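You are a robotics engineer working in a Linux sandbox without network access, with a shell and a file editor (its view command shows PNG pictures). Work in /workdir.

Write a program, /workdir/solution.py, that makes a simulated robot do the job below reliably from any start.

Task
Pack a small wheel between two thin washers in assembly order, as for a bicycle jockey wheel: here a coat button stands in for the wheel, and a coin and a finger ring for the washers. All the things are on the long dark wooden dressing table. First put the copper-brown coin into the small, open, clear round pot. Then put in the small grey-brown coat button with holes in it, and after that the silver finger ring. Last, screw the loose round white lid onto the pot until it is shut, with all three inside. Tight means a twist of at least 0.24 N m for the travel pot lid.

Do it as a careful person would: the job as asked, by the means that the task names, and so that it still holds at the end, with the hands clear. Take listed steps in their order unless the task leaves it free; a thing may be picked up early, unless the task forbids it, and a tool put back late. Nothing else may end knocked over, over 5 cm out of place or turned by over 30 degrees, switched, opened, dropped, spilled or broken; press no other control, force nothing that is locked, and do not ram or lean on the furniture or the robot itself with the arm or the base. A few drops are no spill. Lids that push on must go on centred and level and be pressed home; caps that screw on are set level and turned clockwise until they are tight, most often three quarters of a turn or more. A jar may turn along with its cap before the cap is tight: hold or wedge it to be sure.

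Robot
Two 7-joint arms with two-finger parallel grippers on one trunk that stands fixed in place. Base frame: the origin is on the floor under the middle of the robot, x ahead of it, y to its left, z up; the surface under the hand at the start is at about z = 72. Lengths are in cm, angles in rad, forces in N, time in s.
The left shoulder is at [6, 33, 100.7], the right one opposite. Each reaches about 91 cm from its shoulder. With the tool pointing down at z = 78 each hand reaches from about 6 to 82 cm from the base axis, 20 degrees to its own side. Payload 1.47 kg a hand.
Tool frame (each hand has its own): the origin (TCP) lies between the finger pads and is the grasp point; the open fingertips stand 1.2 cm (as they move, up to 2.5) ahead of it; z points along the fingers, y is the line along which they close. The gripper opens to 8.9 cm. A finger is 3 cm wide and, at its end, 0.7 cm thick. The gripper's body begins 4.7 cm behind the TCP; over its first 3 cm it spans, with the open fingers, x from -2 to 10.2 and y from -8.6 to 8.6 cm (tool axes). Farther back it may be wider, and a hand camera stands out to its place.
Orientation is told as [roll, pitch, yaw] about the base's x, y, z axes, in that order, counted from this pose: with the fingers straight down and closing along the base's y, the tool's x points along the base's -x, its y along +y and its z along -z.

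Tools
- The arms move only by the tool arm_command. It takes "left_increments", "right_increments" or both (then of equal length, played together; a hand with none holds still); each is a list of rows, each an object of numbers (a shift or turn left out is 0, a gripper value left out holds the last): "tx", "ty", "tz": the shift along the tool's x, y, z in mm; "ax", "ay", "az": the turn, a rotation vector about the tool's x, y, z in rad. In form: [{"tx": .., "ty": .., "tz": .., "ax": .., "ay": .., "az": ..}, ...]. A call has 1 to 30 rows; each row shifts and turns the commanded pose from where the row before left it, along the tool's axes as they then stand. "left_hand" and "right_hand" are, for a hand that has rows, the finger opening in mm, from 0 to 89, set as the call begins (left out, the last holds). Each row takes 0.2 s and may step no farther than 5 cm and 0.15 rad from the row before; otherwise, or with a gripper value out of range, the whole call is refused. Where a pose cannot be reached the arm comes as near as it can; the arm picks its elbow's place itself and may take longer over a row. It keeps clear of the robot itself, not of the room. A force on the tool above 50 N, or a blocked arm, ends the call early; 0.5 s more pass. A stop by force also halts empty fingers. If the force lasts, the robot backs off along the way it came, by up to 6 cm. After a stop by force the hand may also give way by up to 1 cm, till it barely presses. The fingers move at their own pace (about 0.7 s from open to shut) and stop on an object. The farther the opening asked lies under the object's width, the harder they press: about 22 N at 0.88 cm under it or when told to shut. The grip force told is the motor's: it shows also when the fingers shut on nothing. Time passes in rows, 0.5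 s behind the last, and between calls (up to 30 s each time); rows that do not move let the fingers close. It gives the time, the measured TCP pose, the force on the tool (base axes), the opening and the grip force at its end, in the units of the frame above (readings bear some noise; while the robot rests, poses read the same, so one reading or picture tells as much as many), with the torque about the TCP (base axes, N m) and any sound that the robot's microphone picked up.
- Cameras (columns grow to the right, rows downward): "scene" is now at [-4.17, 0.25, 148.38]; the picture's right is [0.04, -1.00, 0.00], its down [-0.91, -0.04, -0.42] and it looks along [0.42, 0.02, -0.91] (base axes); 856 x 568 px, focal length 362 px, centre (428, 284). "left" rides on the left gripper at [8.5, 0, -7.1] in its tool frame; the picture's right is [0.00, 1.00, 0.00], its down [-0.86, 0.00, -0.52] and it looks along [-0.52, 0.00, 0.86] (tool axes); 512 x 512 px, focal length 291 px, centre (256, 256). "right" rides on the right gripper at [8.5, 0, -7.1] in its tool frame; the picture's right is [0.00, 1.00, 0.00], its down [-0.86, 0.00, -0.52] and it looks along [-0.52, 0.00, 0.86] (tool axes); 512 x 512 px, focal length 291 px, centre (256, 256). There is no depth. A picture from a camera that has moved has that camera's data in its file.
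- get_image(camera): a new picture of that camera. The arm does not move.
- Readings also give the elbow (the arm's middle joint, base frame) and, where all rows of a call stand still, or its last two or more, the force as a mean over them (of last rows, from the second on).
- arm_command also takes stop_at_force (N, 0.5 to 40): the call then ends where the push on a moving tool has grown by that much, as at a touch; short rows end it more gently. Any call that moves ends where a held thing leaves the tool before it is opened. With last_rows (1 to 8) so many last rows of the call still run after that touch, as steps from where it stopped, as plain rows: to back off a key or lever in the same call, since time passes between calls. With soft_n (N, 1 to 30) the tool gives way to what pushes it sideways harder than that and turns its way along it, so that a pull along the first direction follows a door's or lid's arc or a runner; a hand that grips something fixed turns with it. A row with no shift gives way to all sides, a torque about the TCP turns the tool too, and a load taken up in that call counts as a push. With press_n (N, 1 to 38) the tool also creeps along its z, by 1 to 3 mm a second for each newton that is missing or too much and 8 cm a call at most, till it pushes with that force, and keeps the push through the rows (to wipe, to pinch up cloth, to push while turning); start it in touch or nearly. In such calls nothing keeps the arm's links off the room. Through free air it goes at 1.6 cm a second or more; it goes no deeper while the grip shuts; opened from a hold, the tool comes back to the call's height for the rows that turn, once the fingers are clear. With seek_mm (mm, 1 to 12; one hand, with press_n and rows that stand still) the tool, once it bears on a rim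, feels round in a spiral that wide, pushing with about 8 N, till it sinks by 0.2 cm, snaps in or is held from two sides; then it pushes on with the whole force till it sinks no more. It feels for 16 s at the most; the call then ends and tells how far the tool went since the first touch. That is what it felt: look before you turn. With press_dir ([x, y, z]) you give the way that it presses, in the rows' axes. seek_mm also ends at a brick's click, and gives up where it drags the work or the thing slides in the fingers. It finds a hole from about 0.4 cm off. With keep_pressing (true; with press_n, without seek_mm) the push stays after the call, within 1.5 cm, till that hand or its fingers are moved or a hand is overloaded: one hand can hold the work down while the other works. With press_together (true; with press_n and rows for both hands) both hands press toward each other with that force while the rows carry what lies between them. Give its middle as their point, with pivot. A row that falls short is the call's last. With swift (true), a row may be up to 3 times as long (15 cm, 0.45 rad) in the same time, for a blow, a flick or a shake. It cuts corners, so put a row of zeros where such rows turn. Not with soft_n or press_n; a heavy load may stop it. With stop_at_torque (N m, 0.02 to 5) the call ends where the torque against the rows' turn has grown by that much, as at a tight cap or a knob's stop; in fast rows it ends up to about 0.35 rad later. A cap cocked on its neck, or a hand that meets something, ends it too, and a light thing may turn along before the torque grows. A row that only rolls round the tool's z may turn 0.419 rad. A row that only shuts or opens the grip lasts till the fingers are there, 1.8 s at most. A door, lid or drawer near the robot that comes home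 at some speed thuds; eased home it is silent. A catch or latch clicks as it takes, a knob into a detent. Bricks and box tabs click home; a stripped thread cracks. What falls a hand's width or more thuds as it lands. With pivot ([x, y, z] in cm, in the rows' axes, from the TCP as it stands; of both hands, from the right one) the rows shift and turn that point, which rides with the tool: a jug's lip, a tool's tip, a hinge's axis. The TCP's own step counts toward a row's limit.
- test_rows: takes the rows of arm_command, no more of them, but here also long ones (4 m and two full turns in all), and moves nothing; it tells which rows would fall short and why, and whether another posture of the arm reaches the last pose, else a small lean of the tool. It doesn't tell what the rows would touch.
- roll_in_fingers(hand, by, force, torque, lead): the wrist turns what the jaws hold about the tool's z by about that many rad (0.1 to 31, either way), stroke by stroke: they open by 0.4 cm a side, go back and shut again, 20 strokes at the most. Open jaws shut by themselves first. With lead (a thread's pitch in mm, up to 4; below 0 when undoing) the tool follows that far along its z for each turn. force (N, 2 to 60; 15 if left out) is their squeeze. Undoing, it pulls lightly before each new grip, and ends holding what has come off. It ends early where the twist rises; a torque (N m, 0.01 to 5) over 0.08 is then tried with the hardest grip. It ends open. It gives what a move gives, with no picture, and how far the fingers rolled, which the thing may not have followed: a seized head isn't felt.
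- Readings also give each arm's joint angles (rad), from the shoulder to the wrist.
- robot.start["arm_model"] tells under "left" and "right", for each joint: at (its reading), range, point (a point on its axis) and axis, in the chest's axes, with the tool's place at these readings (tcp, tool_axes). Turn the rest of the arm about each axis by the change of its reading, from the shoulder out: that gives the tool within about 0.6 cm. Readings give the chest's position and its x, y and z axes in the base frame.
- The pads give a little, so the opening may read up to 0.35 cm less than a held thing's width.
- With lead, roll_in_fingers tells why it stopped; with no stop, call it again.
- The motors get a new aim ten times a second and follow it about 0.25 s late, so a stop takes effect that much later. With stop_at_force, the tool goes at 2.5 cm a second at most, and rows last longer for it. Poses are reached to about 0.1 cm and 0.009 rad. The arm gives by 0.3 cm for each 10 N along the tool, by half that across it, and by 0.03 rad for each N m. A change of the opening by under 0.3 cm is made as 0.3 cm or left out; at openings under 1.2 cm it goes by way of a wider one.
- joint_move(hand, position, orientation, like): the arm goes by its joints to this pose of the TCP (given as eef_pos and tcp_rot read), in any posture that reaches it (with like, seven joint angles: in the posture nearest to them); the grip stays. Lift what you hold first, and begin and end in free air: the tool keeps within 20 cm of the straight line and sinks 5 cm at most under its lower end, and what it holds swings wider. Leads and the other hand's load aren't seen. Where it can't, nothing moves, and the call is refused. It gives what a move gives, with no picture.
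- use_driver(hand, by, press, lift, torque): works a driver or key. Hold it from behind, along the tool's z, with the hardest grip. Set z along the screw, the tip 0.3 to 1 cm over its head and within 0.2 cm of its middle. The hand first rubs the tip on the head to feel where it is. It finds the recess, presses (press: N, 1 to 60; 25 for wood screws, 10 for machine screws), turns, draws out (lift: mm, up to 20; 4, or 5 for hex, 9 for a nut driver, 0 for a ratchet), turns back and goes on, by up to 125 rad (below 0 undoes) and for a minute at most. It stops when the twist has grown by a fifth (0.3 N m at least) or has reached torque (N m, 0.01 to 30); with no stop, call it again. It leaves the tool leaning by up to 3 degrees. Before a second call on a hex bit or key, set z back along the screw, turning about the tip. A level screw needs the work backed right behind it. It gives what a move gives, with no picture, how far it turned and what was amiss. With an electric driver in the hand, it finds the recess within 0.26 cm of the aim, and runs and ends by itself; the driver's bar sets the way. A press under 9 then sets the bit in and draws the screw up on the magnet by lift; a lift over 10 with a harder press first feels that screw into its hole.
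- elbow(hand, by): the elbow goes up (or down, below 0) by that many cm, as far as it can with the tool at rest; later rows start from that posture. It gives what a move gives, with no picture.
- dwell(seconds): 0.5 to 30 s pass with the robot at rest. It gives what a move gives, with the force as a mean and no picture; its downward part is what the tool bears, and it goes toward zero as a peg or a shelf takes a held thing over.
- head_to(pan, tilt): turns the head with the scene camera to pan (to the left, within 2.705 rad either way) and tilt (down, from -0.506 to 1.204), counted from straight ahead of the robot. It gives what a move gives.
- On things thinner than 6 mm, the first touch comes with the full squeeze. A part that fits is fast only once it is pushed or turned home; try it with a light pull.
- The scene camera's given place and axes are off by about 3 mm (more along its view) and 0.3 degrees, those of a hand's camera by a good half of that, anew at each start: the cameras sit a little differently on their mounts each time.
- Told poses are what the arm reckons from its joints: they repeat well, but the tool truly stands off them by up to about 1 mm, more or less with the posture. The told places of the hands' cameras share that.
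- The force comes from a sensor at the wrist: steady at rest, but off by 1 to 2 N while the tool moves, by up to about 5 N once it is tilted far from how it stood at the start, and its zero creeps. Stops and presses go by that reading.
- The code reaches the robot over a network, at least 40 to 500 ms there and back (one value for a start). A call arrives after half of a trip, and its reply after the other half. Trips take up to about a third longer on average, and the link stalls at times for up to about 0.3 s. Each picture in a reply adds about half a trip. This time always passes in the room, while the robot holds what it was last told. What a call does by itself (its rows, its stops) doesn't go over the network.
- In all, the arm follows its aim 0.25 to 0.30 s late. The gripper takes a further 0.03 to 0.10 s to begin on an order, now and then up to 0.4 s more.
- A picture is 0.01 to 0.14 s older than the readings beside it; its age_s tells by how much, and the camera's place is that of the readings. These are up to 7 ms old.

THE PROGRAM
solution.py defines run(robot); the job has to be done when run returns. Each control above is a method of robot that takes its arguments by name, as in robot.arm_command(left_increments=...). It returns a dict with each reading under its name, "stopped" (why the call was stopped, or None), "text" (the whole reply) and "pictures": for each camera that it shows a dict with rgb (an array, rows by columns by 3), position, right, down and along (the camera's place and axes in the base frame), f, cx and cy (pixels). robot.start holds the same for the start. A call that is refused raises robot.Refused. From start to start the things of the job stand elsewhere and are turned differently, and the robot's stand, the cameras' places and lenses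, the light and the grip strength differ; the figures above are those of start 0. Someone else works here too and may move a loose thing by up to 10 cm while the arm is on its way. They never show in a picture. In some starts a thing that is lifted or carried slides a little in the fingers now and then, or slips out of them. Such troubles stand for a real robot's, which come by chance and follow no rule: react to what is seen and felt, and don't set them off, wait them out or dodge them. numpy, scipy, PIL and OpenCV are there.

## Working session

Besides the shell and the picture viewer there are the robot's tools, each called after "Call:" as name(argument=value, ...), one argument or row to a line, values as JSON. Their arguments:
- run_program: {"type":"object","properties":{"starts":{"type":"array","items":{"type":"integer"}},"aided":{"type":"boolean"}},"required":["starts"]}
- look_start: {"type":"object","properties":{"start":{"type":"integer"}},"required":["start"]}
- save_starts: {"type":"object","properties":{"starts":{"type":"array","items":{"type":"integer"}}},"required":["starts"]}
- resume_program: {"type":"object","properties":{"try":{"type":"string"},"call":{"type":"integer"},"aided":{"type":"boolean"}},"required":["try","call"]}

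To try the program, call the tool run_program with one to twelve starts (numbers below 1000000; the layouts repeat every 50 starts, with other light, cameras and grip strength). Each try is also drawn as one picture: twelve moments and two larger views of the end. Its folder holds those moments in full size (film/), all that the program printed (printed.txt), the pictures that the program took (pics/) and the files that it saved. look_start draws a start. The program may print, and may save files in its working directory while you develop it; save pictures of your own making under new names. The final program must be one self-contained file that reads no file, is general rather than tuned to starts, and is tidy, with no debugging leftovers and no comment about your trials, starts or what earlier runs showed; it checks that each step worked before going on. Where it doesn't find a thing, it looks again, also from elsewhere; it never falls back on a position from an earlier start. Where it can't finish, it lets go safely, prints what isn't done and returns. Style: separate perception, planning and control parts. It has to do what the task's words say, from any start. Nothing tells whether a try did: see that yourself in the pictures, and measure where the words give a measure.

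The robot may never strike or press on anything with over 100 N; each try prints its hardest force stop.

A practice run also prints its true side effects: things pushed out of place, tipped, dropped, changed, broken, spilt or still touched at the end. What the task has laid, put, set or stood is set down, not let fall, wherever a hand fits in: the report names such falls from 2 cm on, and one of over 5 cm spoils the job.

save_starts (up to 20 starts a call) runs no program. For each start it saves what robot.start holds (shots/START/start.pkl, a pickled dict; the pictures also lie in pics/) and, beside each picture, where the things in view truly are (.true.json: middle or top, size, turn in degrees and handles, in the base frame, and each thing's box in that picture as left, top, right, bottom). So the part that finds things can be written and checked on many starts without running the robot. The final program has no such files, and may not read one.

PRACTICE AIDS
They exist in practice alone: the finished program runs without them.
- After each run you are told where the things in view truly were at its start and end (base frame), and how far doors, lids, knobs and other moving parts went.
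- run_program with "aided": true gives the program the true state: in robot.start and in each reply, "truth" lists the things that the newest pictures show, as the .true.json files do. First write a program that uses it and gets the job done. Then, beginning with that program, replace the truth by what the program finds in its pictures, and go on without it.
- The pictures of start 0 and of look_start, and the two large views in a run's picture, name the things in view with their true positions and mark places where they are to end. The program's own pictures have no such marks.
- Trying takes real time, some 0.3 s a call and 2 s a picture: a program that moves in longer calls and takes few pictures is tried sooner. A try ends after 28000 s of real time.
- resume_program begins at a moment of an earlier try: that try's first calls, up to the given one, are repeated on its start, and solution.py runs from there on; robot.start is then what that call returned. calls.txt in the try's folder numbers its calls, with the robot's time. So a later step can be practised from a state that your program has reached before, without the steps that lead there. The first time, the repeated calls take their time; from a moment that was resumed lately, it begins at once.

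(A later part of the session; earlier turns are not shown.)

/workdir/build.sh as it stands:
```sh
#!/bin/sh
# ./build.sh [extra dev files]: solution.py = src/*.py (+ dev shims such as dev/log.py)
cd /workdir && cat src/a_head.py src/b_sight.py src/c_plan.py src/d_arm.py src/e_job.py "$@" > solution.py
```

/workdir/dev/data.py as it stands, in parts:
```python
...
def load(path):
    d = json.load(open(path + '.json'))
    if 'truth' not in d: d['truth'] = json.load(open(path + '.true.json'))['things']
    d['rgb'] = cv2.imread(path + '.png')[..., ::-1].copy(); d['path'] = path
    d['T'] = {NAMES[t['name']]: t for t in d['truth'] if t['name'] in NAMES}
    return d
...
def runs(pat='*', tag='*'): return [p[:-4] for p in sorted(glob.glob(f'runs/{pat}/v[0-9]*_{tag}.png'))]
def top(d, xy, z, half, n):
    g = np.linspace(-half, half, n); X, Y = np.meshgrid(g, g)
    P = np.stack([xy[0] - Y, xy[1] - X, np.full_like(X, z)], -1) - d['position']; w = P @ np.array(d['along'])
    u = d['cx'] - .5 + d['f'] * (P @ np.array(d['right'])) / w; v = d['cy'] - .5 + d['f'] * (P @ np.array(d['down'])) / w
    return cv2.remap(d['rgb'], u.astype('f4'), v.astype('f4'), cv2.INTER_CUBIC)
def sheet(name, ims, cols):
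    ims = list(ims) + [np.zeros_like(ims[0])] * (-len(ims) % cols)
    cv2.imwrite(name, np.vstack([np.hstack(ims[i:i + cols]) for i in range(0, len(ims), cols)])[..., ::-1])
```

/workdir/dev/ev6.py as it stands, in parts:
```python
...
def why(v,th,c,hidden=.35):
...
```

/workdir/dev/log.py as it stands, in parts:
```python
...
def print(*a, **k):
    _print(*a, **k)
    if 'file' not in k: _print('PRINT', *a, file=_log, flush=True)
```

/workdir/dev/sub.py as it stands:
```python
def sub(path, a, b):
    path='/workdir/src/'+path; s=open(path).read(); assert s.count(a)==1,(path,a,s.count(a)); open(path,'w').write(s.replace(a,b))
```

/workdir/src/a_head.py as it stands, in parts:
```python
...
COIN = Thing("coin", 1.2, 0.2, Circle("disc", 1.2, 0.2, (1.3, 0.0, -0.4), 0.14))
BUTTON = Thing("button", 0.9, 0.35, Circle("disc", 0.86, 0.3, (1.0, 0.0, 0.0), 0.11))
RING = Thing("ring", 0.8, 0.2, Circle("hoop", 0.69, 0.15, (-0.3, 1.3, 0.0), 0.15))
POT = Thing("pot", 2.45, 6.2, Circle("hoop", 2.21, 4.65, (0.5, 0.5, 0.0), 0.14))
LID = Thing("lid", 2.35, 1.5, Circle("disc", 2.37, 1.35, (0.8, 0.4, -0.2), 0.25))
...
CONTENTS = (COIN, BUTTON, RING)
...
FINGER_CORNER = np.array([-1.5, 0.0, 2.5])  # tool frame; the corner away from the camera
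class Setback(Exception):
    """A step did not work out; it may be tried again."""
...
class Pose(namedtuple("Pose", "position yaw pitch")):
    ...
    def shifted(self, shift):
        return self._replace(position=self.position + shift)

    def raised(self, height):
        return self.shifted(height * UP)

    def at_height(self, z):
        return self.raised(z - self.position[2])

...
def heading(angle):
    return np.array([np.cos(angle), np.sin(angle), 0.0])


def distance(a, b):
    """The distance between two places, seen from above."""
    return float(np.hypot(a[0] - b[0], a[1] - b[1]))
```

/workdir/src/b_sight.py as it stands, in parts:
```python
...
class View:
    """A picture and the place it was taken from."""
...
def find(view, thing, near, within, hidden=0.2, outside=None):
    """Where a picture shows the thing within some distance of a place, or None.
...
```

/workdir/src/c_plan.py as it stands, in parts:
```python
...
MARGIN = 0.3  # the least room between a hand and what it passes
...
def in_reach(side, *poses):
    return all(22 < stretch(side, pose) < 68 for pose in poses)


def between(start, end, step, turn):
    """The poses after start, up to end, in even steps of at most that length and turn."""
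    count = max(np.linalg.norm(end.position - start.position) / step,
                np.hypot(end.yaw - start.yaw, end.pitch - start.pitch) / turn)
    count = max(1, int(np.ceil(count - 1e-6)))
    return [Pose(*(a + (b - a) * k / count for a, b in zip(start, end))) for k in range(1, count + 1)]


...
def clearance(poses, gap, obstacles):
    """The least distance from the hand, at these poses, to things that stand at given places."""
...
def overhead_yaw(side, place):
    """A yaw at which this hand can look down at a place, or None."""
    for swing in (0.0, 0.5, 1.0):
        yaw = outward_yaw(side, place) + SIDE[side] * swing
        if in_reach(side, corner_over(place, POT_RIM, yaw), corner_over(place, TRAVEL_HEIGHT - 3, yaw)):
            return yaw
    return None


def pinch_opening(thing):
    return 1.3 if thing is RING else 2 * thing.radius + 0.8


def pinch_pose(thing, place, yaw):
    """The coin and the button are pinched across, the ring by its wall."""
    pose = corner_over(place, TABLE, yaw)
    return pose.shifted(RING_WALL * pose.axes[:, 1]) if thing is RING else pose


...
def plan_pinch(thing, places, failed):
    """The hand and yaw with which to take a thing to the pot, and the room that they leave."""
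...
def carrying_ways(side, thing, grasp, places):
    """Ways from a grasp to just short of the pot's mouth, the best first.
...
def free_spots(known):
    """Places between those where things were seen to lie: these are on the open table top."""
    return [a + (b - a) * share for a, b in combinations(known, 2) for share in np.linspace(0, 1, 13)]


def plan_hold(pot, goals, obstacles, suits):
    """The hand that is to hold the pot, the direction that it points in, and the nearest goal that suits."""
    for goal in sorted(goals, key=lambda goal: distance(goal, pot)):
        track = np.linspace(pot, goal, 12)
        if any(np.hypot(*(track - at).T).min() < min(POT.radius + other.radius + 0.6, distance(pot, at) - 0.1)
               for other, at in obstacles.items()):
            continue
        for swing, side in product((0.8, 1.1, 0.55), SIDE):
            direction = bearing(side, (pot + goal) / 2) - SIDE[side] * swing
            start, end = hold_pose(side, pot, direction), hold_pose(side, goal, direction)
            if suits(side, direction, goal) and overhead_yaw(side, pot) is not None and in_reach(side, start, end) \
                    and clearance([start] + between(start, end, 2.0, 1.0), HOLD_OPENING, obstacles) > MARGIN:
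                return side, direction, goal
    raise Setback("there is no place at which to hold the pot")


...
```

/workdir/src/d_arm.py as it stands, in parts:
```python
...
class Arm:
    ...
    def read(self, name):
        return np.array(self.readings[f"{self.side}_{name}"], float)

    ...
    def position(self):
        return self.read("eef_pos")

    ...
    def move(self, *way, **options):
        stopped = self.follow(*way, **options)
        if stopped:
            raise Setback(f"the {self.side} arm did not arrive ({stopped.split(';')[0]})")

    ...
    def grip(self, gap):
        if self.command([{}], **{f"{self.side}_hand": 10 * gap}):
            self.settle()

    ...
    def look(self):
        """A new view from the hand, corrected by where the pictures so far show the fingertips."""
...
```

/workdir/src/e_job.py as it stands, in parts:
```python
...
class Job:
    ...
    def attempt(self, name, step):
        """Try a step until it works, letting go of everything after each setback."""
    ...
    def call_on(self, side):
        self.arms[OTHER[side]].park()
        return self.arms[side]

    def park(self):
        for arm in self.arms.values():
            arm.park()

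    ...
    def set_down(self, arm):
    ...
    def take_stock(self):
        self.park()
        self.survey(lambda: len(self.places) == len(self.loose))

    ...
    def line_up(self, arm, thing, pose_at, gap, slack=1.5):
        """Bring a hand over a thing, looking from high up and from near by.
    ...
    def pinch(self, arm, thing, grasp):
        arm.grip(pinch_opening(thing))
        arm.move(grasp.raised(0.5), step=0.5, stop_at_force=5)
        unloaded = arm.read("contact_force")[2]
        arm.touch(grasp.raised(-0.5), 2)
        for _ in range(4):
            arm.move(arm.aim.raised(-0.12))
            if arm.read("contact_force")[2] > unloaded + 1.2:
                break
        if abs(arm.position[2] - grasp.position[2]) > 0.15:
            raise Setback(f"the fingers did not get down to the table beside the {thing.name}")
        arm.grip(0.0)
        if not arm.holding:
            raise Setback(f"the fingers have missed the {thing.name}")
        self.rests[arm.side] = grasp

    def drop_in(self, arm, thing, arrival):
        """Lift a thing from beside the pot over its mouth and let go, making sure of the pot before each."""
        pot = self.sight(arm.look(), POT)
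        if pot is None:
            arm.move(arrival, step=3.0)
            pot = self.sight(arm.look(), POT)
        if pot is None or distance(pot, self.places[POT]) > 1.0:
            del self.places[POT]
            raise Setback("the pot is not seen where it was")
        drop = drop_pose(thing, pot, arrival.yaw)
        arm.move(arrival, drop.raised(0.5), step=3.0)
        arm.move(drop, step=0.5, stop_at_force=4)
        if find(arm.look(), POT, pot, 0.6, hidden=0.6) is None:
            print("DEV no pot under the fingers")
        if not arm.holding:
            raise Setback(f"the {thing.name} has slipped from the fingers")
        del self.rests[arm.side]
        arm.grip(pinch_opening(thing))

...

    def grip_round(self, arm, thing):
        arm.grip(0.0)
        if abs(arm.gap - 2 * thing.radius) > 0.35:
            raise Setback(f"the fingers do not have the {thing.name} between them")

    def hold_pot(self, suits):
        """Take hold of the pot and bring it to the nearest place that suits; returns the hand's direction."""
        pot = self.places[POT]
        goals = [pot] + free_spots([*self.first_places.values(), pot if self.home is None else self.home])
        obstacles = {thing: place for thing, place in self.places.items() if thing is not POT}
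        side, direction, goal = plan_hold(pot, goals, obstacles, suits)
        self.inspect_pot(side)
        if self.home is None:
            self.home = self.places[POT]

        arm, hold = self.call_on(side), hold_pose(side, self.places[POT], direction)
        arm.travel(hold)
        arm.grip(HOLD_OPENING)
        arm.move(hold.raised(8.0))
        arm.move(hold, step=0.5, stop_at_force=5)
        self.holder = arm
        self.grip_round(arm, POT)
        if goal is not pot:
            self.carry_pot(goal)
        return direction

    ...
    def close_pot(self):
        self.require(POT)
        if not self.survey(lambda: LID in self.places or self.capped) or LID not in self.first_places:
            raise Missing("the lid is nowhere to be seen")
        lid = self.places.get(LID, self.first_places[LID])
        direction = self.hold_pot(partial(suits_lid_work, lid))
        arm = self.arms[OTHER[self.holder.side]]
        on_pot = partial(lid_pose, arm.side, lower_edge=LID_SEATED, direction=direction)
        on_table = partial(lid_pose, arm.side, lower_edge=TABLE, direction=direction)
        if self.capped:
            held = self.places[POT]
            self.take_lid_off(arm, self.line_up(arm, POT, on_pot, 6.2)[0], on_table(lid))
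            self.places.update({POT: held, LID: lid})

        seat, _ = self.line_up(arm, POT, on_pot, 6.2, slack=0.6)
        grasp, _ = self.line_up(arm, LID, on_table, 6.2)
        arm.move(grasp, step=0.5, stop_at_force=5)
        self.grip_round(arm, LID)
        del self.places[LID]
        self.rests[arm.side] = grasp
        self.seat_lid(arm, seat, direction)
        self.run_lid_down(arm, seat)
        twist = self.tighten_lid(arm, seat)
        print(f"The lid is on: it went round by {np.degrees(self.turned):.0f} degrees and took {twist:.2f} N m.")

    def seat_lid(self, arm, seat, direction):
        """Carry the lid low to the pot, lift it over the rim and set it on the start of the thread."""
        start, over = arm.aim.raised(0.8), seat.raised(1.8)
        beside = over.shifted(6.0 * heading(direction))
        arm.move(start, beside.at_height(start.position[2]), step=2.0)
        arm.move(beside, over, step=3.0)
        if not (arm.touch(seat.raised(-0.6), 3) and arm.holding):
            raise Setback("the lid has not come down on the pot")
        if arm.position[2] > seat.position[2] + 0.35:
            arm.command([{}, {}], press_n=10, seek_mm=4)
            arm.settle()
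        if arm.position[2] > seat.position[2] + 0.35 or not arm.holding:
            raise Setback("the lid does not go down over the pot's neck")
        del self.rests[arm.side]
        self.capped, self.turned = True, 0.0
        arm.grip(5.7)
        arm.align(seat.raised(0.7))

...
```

```bash
cd /workdir; cat > dev/ev9.py <<'EOF'
import sys; sys.path.insert(0,'dev')
from ev6 import *
ims=[]
for p in runs('023*','drop_in*'):
    d=load(p); v=View(d)
    if d['tcp'][2]<80 or 'pot' not in d['T']: continue
    c=np.array(d['T']['pot']['centre']); ims.append(top(d,c,76.65,3.6,200)); print(p[9:20],d['gap'],why(v,POT,c,.6))
sheet('/tmp/m.png',ims,6)
EOF
python3 dev/ev9.py | cut -c1-150; grep -B12 -A3 "have missed" runs/023_start28/log.txt | grep -v "saw [pl]\|PIC\|get_im" | cut -c1-150; grep "saw ring" runs/023_start28/log.txt | tail -5
```

```text
start1/v07_ 2.39 ['n1 e[0.07 0.21] r2.23 sh0.46 c0.31 lrTrue']
start1/v15_ 1.76 ['n2 e[0.13 0.08] r2.24 sh0.31 c0.03 lrFalse']
start1/v23_ 0.32 ['n1 e[0.12 0.09] r2.22 sh0.40 c0.18 lrTrue']
start16/v09 2.4 ['n1 e[ 0.01 -0.05] r2.29 sh0.48 c0.47 lrFalse']
start16/v17 1.8 ['n2 e[-0.02 -0.05] r2.28 sh0.33 c0.14 lrTrue']
start16/v25 0.27 ['n1 e[ 0.   -0.08] r2.31 sh0.40 c0.07 lrTrue']
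start19/v07 2.4 ['n1 e[ 0.02 -0.11] r2.21 sh0.33 c0.44 lrTrue']
start19/v15 1.8 ['n1 e[ 0.01 -0.11] r2.21 sh0.33 c0.23 lrTrue']
start19/v23 0.28 ['n1 e[ 0.08 -0.23] r2.25 sh0.50 c0.56 lrTrue']
start28/v07 2.4 ['n3 e[0.08 0.16] r2.22 sh0.48 c0.27 lrFalse', 'n3 e[ 0.1  -0.65] r2.18 sh0.25 c0.11 lrFalse']
start28/v15 1.79 ['n2 e[0.05 0.2 ] r2.22 sh0.31 c0.08 lrFalse']
start28/v27 0.29 ['n1 e[0.1  0.17] r2.20 sh0.40 c0.33 lrTrue']
start37/v08 2.41 ['n1 e[0.02 0.05] r2.26 sh0.48 c0.55 lrTrue']
start37/v16 1.8 ['n1 e[0.03 0.1 ] r2.26 sh0.33 c0.11 lrFalse']
start37/v24 0.27 ['n1 e[0.1  0.05] r2.27 sh0.40 c0.18 lrFalse']
start8/v12_ 2.39 ['n1 e[-0.12 -0.05] r2.22 sh0.44 c0.52 lrTrue']
start8/v19_ 1.81 ['n1 e[-0.04 -0.04] r2.18 sh0.75 c0.57 lrFalse']
start8/v20_ 1.81 ['n2 e[-0.03 -0.07] r2.22 sh0.33 c0.21 lrTrue']
start8/v28_ 0.28 ['n1 e[ 0.04 -0.22] r2.20 sh0.31 c0.03 lrFalse']
    CAMERA_CORRECTION [-0.    0.08  0.07]
     saw ring [57.04, -11.9] [0.04, 0.1] 
92 deliver<pack l test_rows 6  [55.89, -12.11, 81.9] g4.96 F[-0.8, 1.1, -2.7] M-0.04  every row is in reach
    GRASP [55.82, -12.14, 74.82] 0.02 [0.728, 0.654, 0.04, 2.021, 0.14, -0.339, -0.117]
93 pinch<_pinch2 l arm_comma 1 {'left_hand': 13.0} [55.84, -12.05, 81.81] g1.25 F[-0.5, 1.0, -2.6] M-0.06  
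97 pinch<_pinch2 l arm_comma 14 {'stop_at_force': 5} [55.86, -12.17, 75.41] g1.25 F[-1.3, 0.8, -2.9] M0.03  
99 pinch<_pinch2 l arm_comma 10 {'stop_at_force': 2} [55.85, -12.13, 74.81] g1.25 F[-0.7, 0.8, -2.0] M-0.03 stopped in row 8 (left hand): the force on
100 pinch<_pinch2 l arm_comma 1  [55.85, -12.13, 74.81] g1.25 F[-1.4, 1.4, -0.5] M-0.02  
101 pinch<_pinch2 l arm_comma 1 {'left_hand': 0.0} [55.93, -12.11, 74.97] g0.0 F[-1.0, 1.7, 1.7] M-0.04  
PRINT Setback in the step 'put the ring into the pot': the fingers have missed the ring
102 withdraw l arm_comma 4  [55.84, -12.11, 83.48] g0.0 F[-0.6, 1.0, -2.8] M-0.04 stopped in row 3 (left hand): the held thing left the tool; the comm
PRINT Setback in letting go: the left arm did not arrive (stopped in row 3 (left hand): the held thing left the tool)
    PLAN_PINCH ('left', np.float64(2.0200913134797114), np.float64(4.9127892888113145))
     saw ring [57.07, -11.83] [0.07, 0.17] 
     saw ring [57.08, -11.88] [0.08, 0.12] 
     saw ring [57.04, -11.9] [0.04, 0.1] 
     saw ring [56.73, -12.01] [0.03, 0.09] 
     saw ring [56.66, -11.99] [-0.04, 0.11] 
```

View /tmp/m.png

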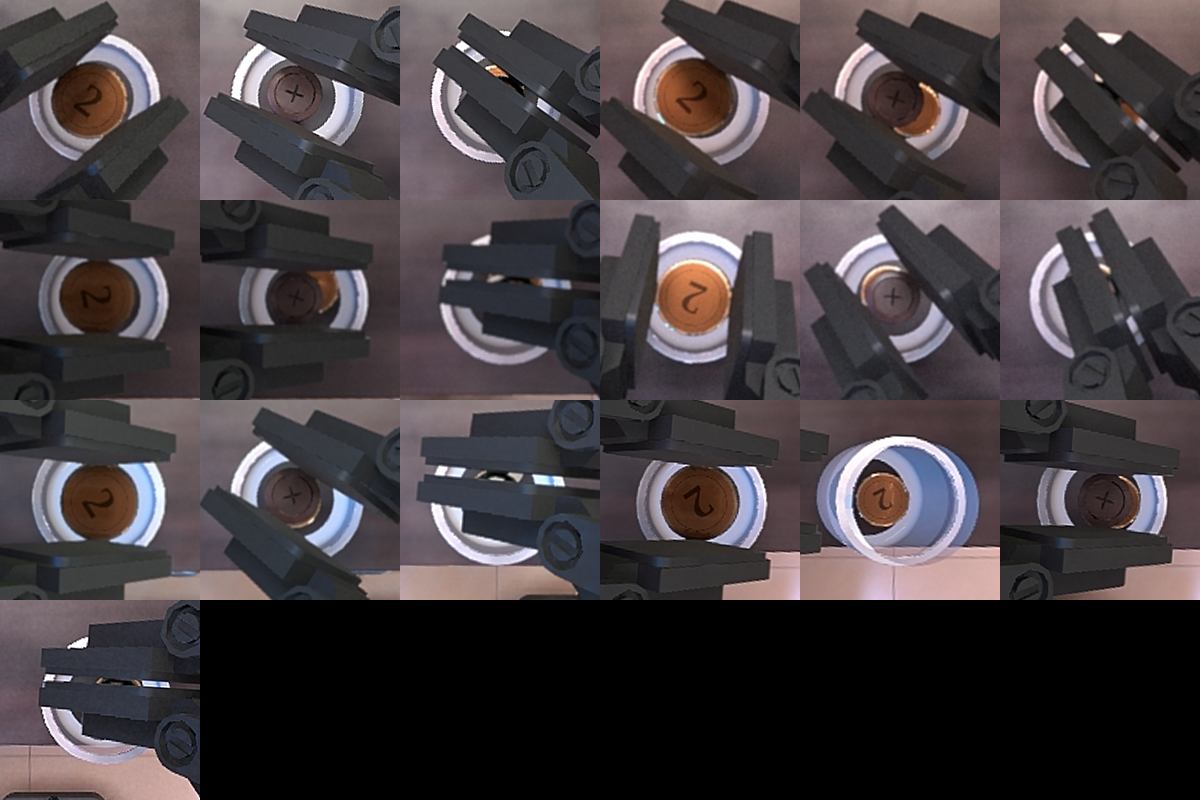

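```bash
cd /workdir && cat > dev/ev10.py <<'EOF'
import sys; sys.path.insert(0,'dev')
from ev6 import *
from collections import Counter
n=Counter()
for p in runs('02[123]*','drop_in*'):
    d=load(p); v=View(d); under=np.array(d['tcp'])+np.array(d['axes'])@FINGER_CORNER
    if 'pot' not in d['T']: continue
    c=np.array(d['T']['pot']['centre']); over=distance(c,under)<1.5
    for h in (.65,.7,.75):
        n[h,over,find(v,POT,c[:2] if over else under[:2],.6,h) is not None]+=1
        if over: n[h,'off1.3',find(v,POT,c[:2]+(1,-1),.6,h) is not None]+=1
print(sorted(n.items(),key=str))
EOF
python3 dev/ev10.py
cat > dev/plan_mc.py <<'EOF'
import sys,json; sys.path.insert(0,'.')
exec(''.join(open(f'src/{f}.py').read() for f in ('a_head','b_sight','c_plan')))
from collections import Counter
N={'coin':COIN,'coat button':BUTTON,'finger ring':RING,'travel pot':POT,'travel pot lid':LID}
rng=np.random.default_rng(0); n=Counter()
for s in range(40):
    P0={}
    for c in ('scene','left','right'):
        for t in json.load(open(f'shots/{s}/pics/000_{c}.true.json'))['things']:
            if t['name'] in N: P0[N[t['name']]]=np.array(t['centre'][:2])
    P0.setdefault(LID,np.array([65.,-8])); edge=P0[LID][0]-19
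    for mv in list(N.values())*3:
        while True:
            q=P0[mv]+rng.uniform(5,10)*heading(rng.uniform(0,7))[:2]
            if edge+mv.radius+1<q[0]<edge+(27 if q[1]<P0[LID][1]+4 else 29)-mv.radius and all(distance(q,p)>mv.radius+o.radius+.5 for o,p in P0.items() if o is not mv): break
        P=dict(P0); P[mv]=q; res='ok'
        try:
            for th in CONTENTS:
                side,yaw,room=plan_pinch(th,P,[])
                if room<MARGIN: res='tight '+('pot' if distance(P[th],P[POT])<7 else 'lid')+(' <0' if room<0 else '')
                elif not carrying_ways(side,th,pinch_pose(th,P[th],yaw),P): res='no way'
                del P[th]
            side,d,goal=plan_hold(P[POT],[P[POT]]+free_spots([*P0.values(),P[POT]]),{LID:P[LID]},partial(suits_lid_work,P[LID]))
        except Setback as e: res=str(e)
        n[mv.name,res]+=1
        if res!='ok' and n[mv.name,res]<5: print(s,mv.name,q.round(),P[POT].round(),res)
for k in sorted(n): print(k,n[k])
EOF
python3 dev/plan_mc.py
```

```text
[((0.65, 'off1.3', False), 17), ((0.65, 'off1.3', True), 1), ((0.65, False, False), 42), ((0.65, True, False), 3), ((0.65, True, True), 15), ((0.7, 'off1.3', False), 17), ((0.7, 'off1.3', True), 1), ((0.7, False, False), 42), ((0.7, True, False), 3), ((0.7, True, True), 15), ((0.75, 'off1.3', False), 17), ((0.75, 'off1.3', True), 1), ((0.75, False, False), 41), ((0.75, False, True), 1), ((0.75, True, True), 18)]
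0 pot [49. -3.] [49. -3.] tight pot <0
1 lid [70. -3.] [62.  0.] there is no place at which to hold the pot
1 lid [70. -9.] [62.  0.] there is no place at which to hold the pot
6 button [58. -1.] [53.  0.] tight pot <0
10 button [ 48. -14.] [ 44. -12.] tight pot <0
12 lid [70. -8.] [66. 12.] there is no place at which to hold the pot
13 lid [70. -5.] [67. 13.] there is no place at which to hold the pot
18 button [52. -0.] [47.  1.] tight pot <0
19 ring [ 44. -12.] [ 48. -11.] tight pot
20 coin [56. 17.] [52. 21.] tight pot <0
24 coin [53.  3.] [48.  4.] tight pot <0
29 ring [61. -9.] [ 57. -12.] tight pot <0
29 pot [ 53. -19.] [ 53. -19.] tight pot <0
29 pot [ 64. -15.] [ 64. -15.] there is no place at which to hold the pot
33 pot [56. 13.] [56. 13.] tight pot
34 coin [63. 23.] [59. 26.] tight pot <0
37 pot [47. 24.] [47. 24.] tight pot <0
37 pot [53. 19.] [53. 19.] tight pot <0
39 pot [56. -9.] [56. -9.] tight pot
('button', 'ok') 117
('button', 'tight pot <0') 3
('coin', 'ok') 117
('coin', 'tight pot <0') 3
('lid', 'ok') 111
('lid', 'there is no place at which to hold the pot') 9
('pot', 'ok') 113
('pot', 'there is no place at which to hold the pot') 1
('pot', 'tight pot') 2
('pot', 'tight pot <0') 4
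('ring', 'ok') 118
('ring', 'tight pot') 1
('ring', 'tight pot <0') 1
```

```bash
cd /workdir && python3 - <<'EOF'
import sys; sys.path.insert(0,'/workdir/dev')
from sub import sub
sub('e_job.py','''        if find(arm.look(), POT, pot, 0.6, hidden=0.6) is None:
            print("DEV no pot under the fingers")
''','''        if find(arm.look(), POT, pot, 0.6, hidden=0.75) is None:
            del self.places[POT]
            raise Setback("the pot is no longer under the fingers")
''')
sub('e_job.py','''        if not arm.holding:
            raise Setback(f"the fingers have missed the {thing.name}")
''','''        if not arm.holding:
            arm.grip(pinch_opening(thing))
            raise Setback(f"the fingers have missed the {thing.name}")
''')
s=open('/workdir/src/c_plan.py').read()
a=s.index('def plan_hold('); b=s.index('        for swing, side in product((0.8')
s=s[:a]+'''def track_is_free(thing, start, end, obstacles):
    """Whether a thing can go straight from one place to another without coming up against others."""
    track = np.linspace(start, end, 12)
    return all(np.hypot(*(track - at).T).min() > min(thing.radius + other.radius + 0.6, distance(start, at) - 0.1)
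               for other, at in obstacles.items())


def plan_hold(pot, spots, obstacles, suits):
    """The hand that is to hold the pot, the direction it points in and the nearest place that suits, or None."""
    for goal in sorted([pot, *spots], key=partial(distance, pot)):
        if not track_is_free(POT, pot, goal, obstacles):
            continue
'''+s[b:]
open('/workdir/src/c_plan.py','w').write(s)
sub('c_plan.py','''    raise Setback("there is no place at which to hold the pot")
''','''    return None
''')
s=open('/workdir/src/c_plan.py').read()
s+='''

def lid_is_handy(lid, pot, spots):
    return plan_hold(pot, spots, {LID: lid}, partial(suits_lid_work, lid)) is not None


def plan_lid_shift(places, spots):
    """The hand and yaw with which to shift the lid, and the nearest spot at which it lies handy."""
    lid, pot = places[LID], places[POT]
    side, yaw, _ = plan_pinch(LID, places, [])
    for spot in sorted(spots, key=partial(distance, lid)):
        track = between(pinch_pose(LID, lid, yaw), pinch_pose(LID, spot, yaw), 1.5, 1.0)
        if in_reach(side, *track) and clearance(track, pinch_opening(LID), {POT: pot}) > MARGIN \\
                and track_is_free(LID, lid, spot, {POT: pot}) and lid_is_handy(spot, pot, spots):
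            return side, yaw, spot
    raise Setback("there is no place from which the lid can be put on")
'''
open('/workdir/src/c_plan.py','w').write(s)
sub('e_job.py','''        pot = self.places[POT]
        goals = [pot] + free_spots([*self.first_places.values(), pot if self.home is None else self.home])
        obstacles = {thing: place for thing, place in self.places.items() if thing is not POT}
        side, direction, goal = plan_hold(pot, goals, obstacles, suits)
''','''        pot = self.places[POT]
        obstacles = {thing: place for thing, place in self.places.items() if thing is not POT}
        plan = plan_hold(pot, self.spots(), obstacles, suits)
        if plan is None:
            raise Setback("there is no place at which to hold the pot")
        side, direction, goal = plan
''')
sub('e_job.py','''    def grip_round(self, arm, thing):''','''    def spots(self):
        return free_spots([*self.first_places.values(), self.places[POT] if self.home is None else self.home])

    def grip_round(self, arm, thing):''')
sub('e_job.py','''        lid = self.places.get(LID, self.first_places[LID])
''','''        if not self.capped and not lid_is_handy(self.places[LID], self.places[POT], self.spots()):
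            self.shift_lid()
        lid = self.first_places[LID] if self.capped else self.places[LID]
''')
sub('e_job.py','''    def seat_lid(self, arm, seat, direction):''','''    def shift_lid(self):
        """Fetch the lid with a slanted hand, which reaches farther than the upright one that puts it on."""
        side, yaw, spot = plan_lid_shift(self.places, self.spots())
        arm, end = self.call_on(side), pinch_pose(LID, spot, yaw)
        grasp, _ = self.line_up(arm, LID, partial(pinch_pose, LID, yaw=yaw), 5.0)
        self.pinch(arm, LID, grasp)
        del self.places[LID]
        arm.move(grasp.raised(0.8), end.raised(0.8), step=2.0)
        self.rests[side] = end
        self.set_down(arm)
        self.places[LID] = spot

    def seat_lid(self, arm, seat, direction):''')
s=open('/workdir/dev/plan_mc.py').read()
s=s.replace("            side,d,goal=plan_hold(P[POT],[P[POT]]+free_spots([*P0.values(),P[POT]]),{LID:P[LID]},partial(suits_lid_work,P[LID]))\n","            S=free_spots([*P0.values(),P[POT]])\n            if not lid_is_handy(P[LID],P[POT],S): print('   shift',plan_lid_shift(P,S)); res='shift'\n")
s=s.replace("res='tight '+('pot' if distance(P[th],P[POT])<7 else 'lid')+(' <0' if room<0 else '')","res='tight '+('pot' if distance(P[th],P[POT])<7 else 'lid')+(' noplan' if plan_hold(P[POT],free_spots([*P0.values(),P[POT]]),{k:v for k,v in P.items() if k is not POT},lambda h,d,g: distance(g,P[th])>8) is None else '')")
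open('/workdir/dev/plan_mc.py','w').write(s)
EOF
python3 dev/plan_mc.py | cut -c1-110 | tail -42
cat > dev/fault.py <<'EOF'

# fault injection, chosen by the layout
_F = {(53, 5): 'cocked', (48, 4): 'seated', (57, 1): 'high', (47, 1): 'adjacent', (66, 12): 'far', (57, 10): 'high'}
_st = {'done': False}
_seat = Job.seat_lid
def _seat2(self, arm, seat, direction):
    if _st['f'] in ('cocked', 'seated', 'high') and not _st['done']:
        _st['done'] = True
        start, over = arm.aim.raised(0.8), seat.raised(1.8)
        beside = over.shifted(6.0 * heading(direction))
        arm.move(start, beside.at_height(start.position[2]), beside, step=2.0)
        if _st['f'] != 'high': arm.move(over.shifted((0.8 if _st['f'] == 'cocked' else 0.0) * heading(direction)))
        arm.grip(7.0); arm.grip(7.0)
        raise Setback('FAULT ' + _st['f'])
    return _seat(self, arm, seat, direction)
Job.seat_lid = _seat2
_drop = Job.drop_in
def _drop2(self, arm, thing, arrival):
    if _st['f'] == 'adjacent' and not _st['done']:
        _st['done'] = True
        p = arm.aim.shifted(-1.0 * heading(arm.aim.yaw)); arm.move(p, step=.5); self.rests[arm.side] = p.raised(-0.8)
        raise Setback('FAULT adjacent')
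    return _drop(self, arm, thing, arrival)
Job.drop_in = _drop2
def run(robot):
    job = Job(robot); job.take_stock()
    _st['f'] = min(_F.items(), key=lambda kv: distance(kv[0], job.places[POT]))[1]
    if _st['f'] == 'adjacent':
        global plan_pinch
        _pp = plan_pinch
        def plan_pinch(th, P, failed):
            r = _pp(th, P, failed)
            return (r[0], r[1], -1) if distance(P[th], P[POT]) < 5.2 else r
        job.attempt('coin', partial(job.pack, COIN))
    if _st['f'] == 'far':
        job.loose = [POT, LID]; job.places = {k: job.places[k] for k in job.loose}
        grasp, _ = job.line_up(job.call_on('right'), LID, partial(pinch_pose, LID, yaw=-2.7), 5.0)
        arm = job.arms['right']; job.pinch(arm, LID, grasp); end = grasp.shifted(np.array([5.0, 0, 0]))
        arm.move(grasp.raised(.8), end.raised(.8)); job.rests['right'] = end; job.set_down(arm); del job.places[LID]
    job.loose = [POT, LID]; job.places = {k: v for k, v in job.places.items() if k in job.loose or _st['f'] == 'adjacent'}
    print(job.attempt('lid', job.close_pot), job.attempt('return', job.return_pot)); job.park()
EOF
./build.sh dev/log.py dev/fault.py
```

```text
0 pot [49. -3.] [49. -3.] tight pot
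   shift ('right', np.float64(-1.9087438970045834), array([64.33333333, -5.83333333]))
1 lid [70. -3.] [62.  0.] shift
   shift ('right', np.float64(-2.785138171861484), array([65., -8.]))
1 lid [70. -9.] [62.  0.] shift
6 button [58. -1.] [53.  0.] tight pot
10 button [ 48. -14.] [ 44. -12.] tight pot
   shift ('right', np.float64(-2.7740808608601313), array([64.33333333, -3.75      ]))
12 lid [70. -8.] [66. 12.] shift
   shift ('left', np.float64(2.602967633627416), array([65.36666667, -4.43333333]))
13 lid [70. -5.] [67. 13.] shift
18 button [52. -0.] [47.  1.] tight pot
19 ring [ 44. -12.] [ 48. -11.] tight pot
20 coin [56. 17.] [52. 21.] tight pot noplan
   shift ('left', np.float64(2.558636191204081), array([63.4, -5.7]))
24 coin [53.  3.] [48.  4.] tight pot
   shift ('left', np.float64(2.7320000718911692), array([62.725,  3.875]))
29 ring [61. -9.] [ 57. -12.] tight pot
29 pot [ 53. -19.] [ 53. -19.] tight pot
   shift ('left', np.float64(1.7342874284235423), array([61.26666667, -6.43333333]))
29 pot [ 64. -15.] [ 64. -15.] shift
33 pot [56. 13.] [56. 13.] tight pot
34 coin [63. 23.] [59. 26.] tight pot
   shift ('left', np.float64(2.5848362057916647), array([65., -3.]))
   shift ('left', np.float64(2.6985318813496453), array([65.69166667, -0.84166667]))
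37 pot [47. 24.] [47. 24.] tight pot
   shift ('right', np.float64(-2.692835074891613), array([63.55      , -3.38333333]))
('button', 'ok') 117
('button', 'tight pot') 3
('coin', 'ok') 117
('coin', 'tight pot') 2
('coin', 'tight pot noplan') 1
('lid', 'ok') 111
('lid', 'shift') 9
('pot', 'ok') 113
('pot', 'shift') 1
('pot', 'tight pot') 6
('ring', 'ok') 118
('ring', 'tight pot') 2
```

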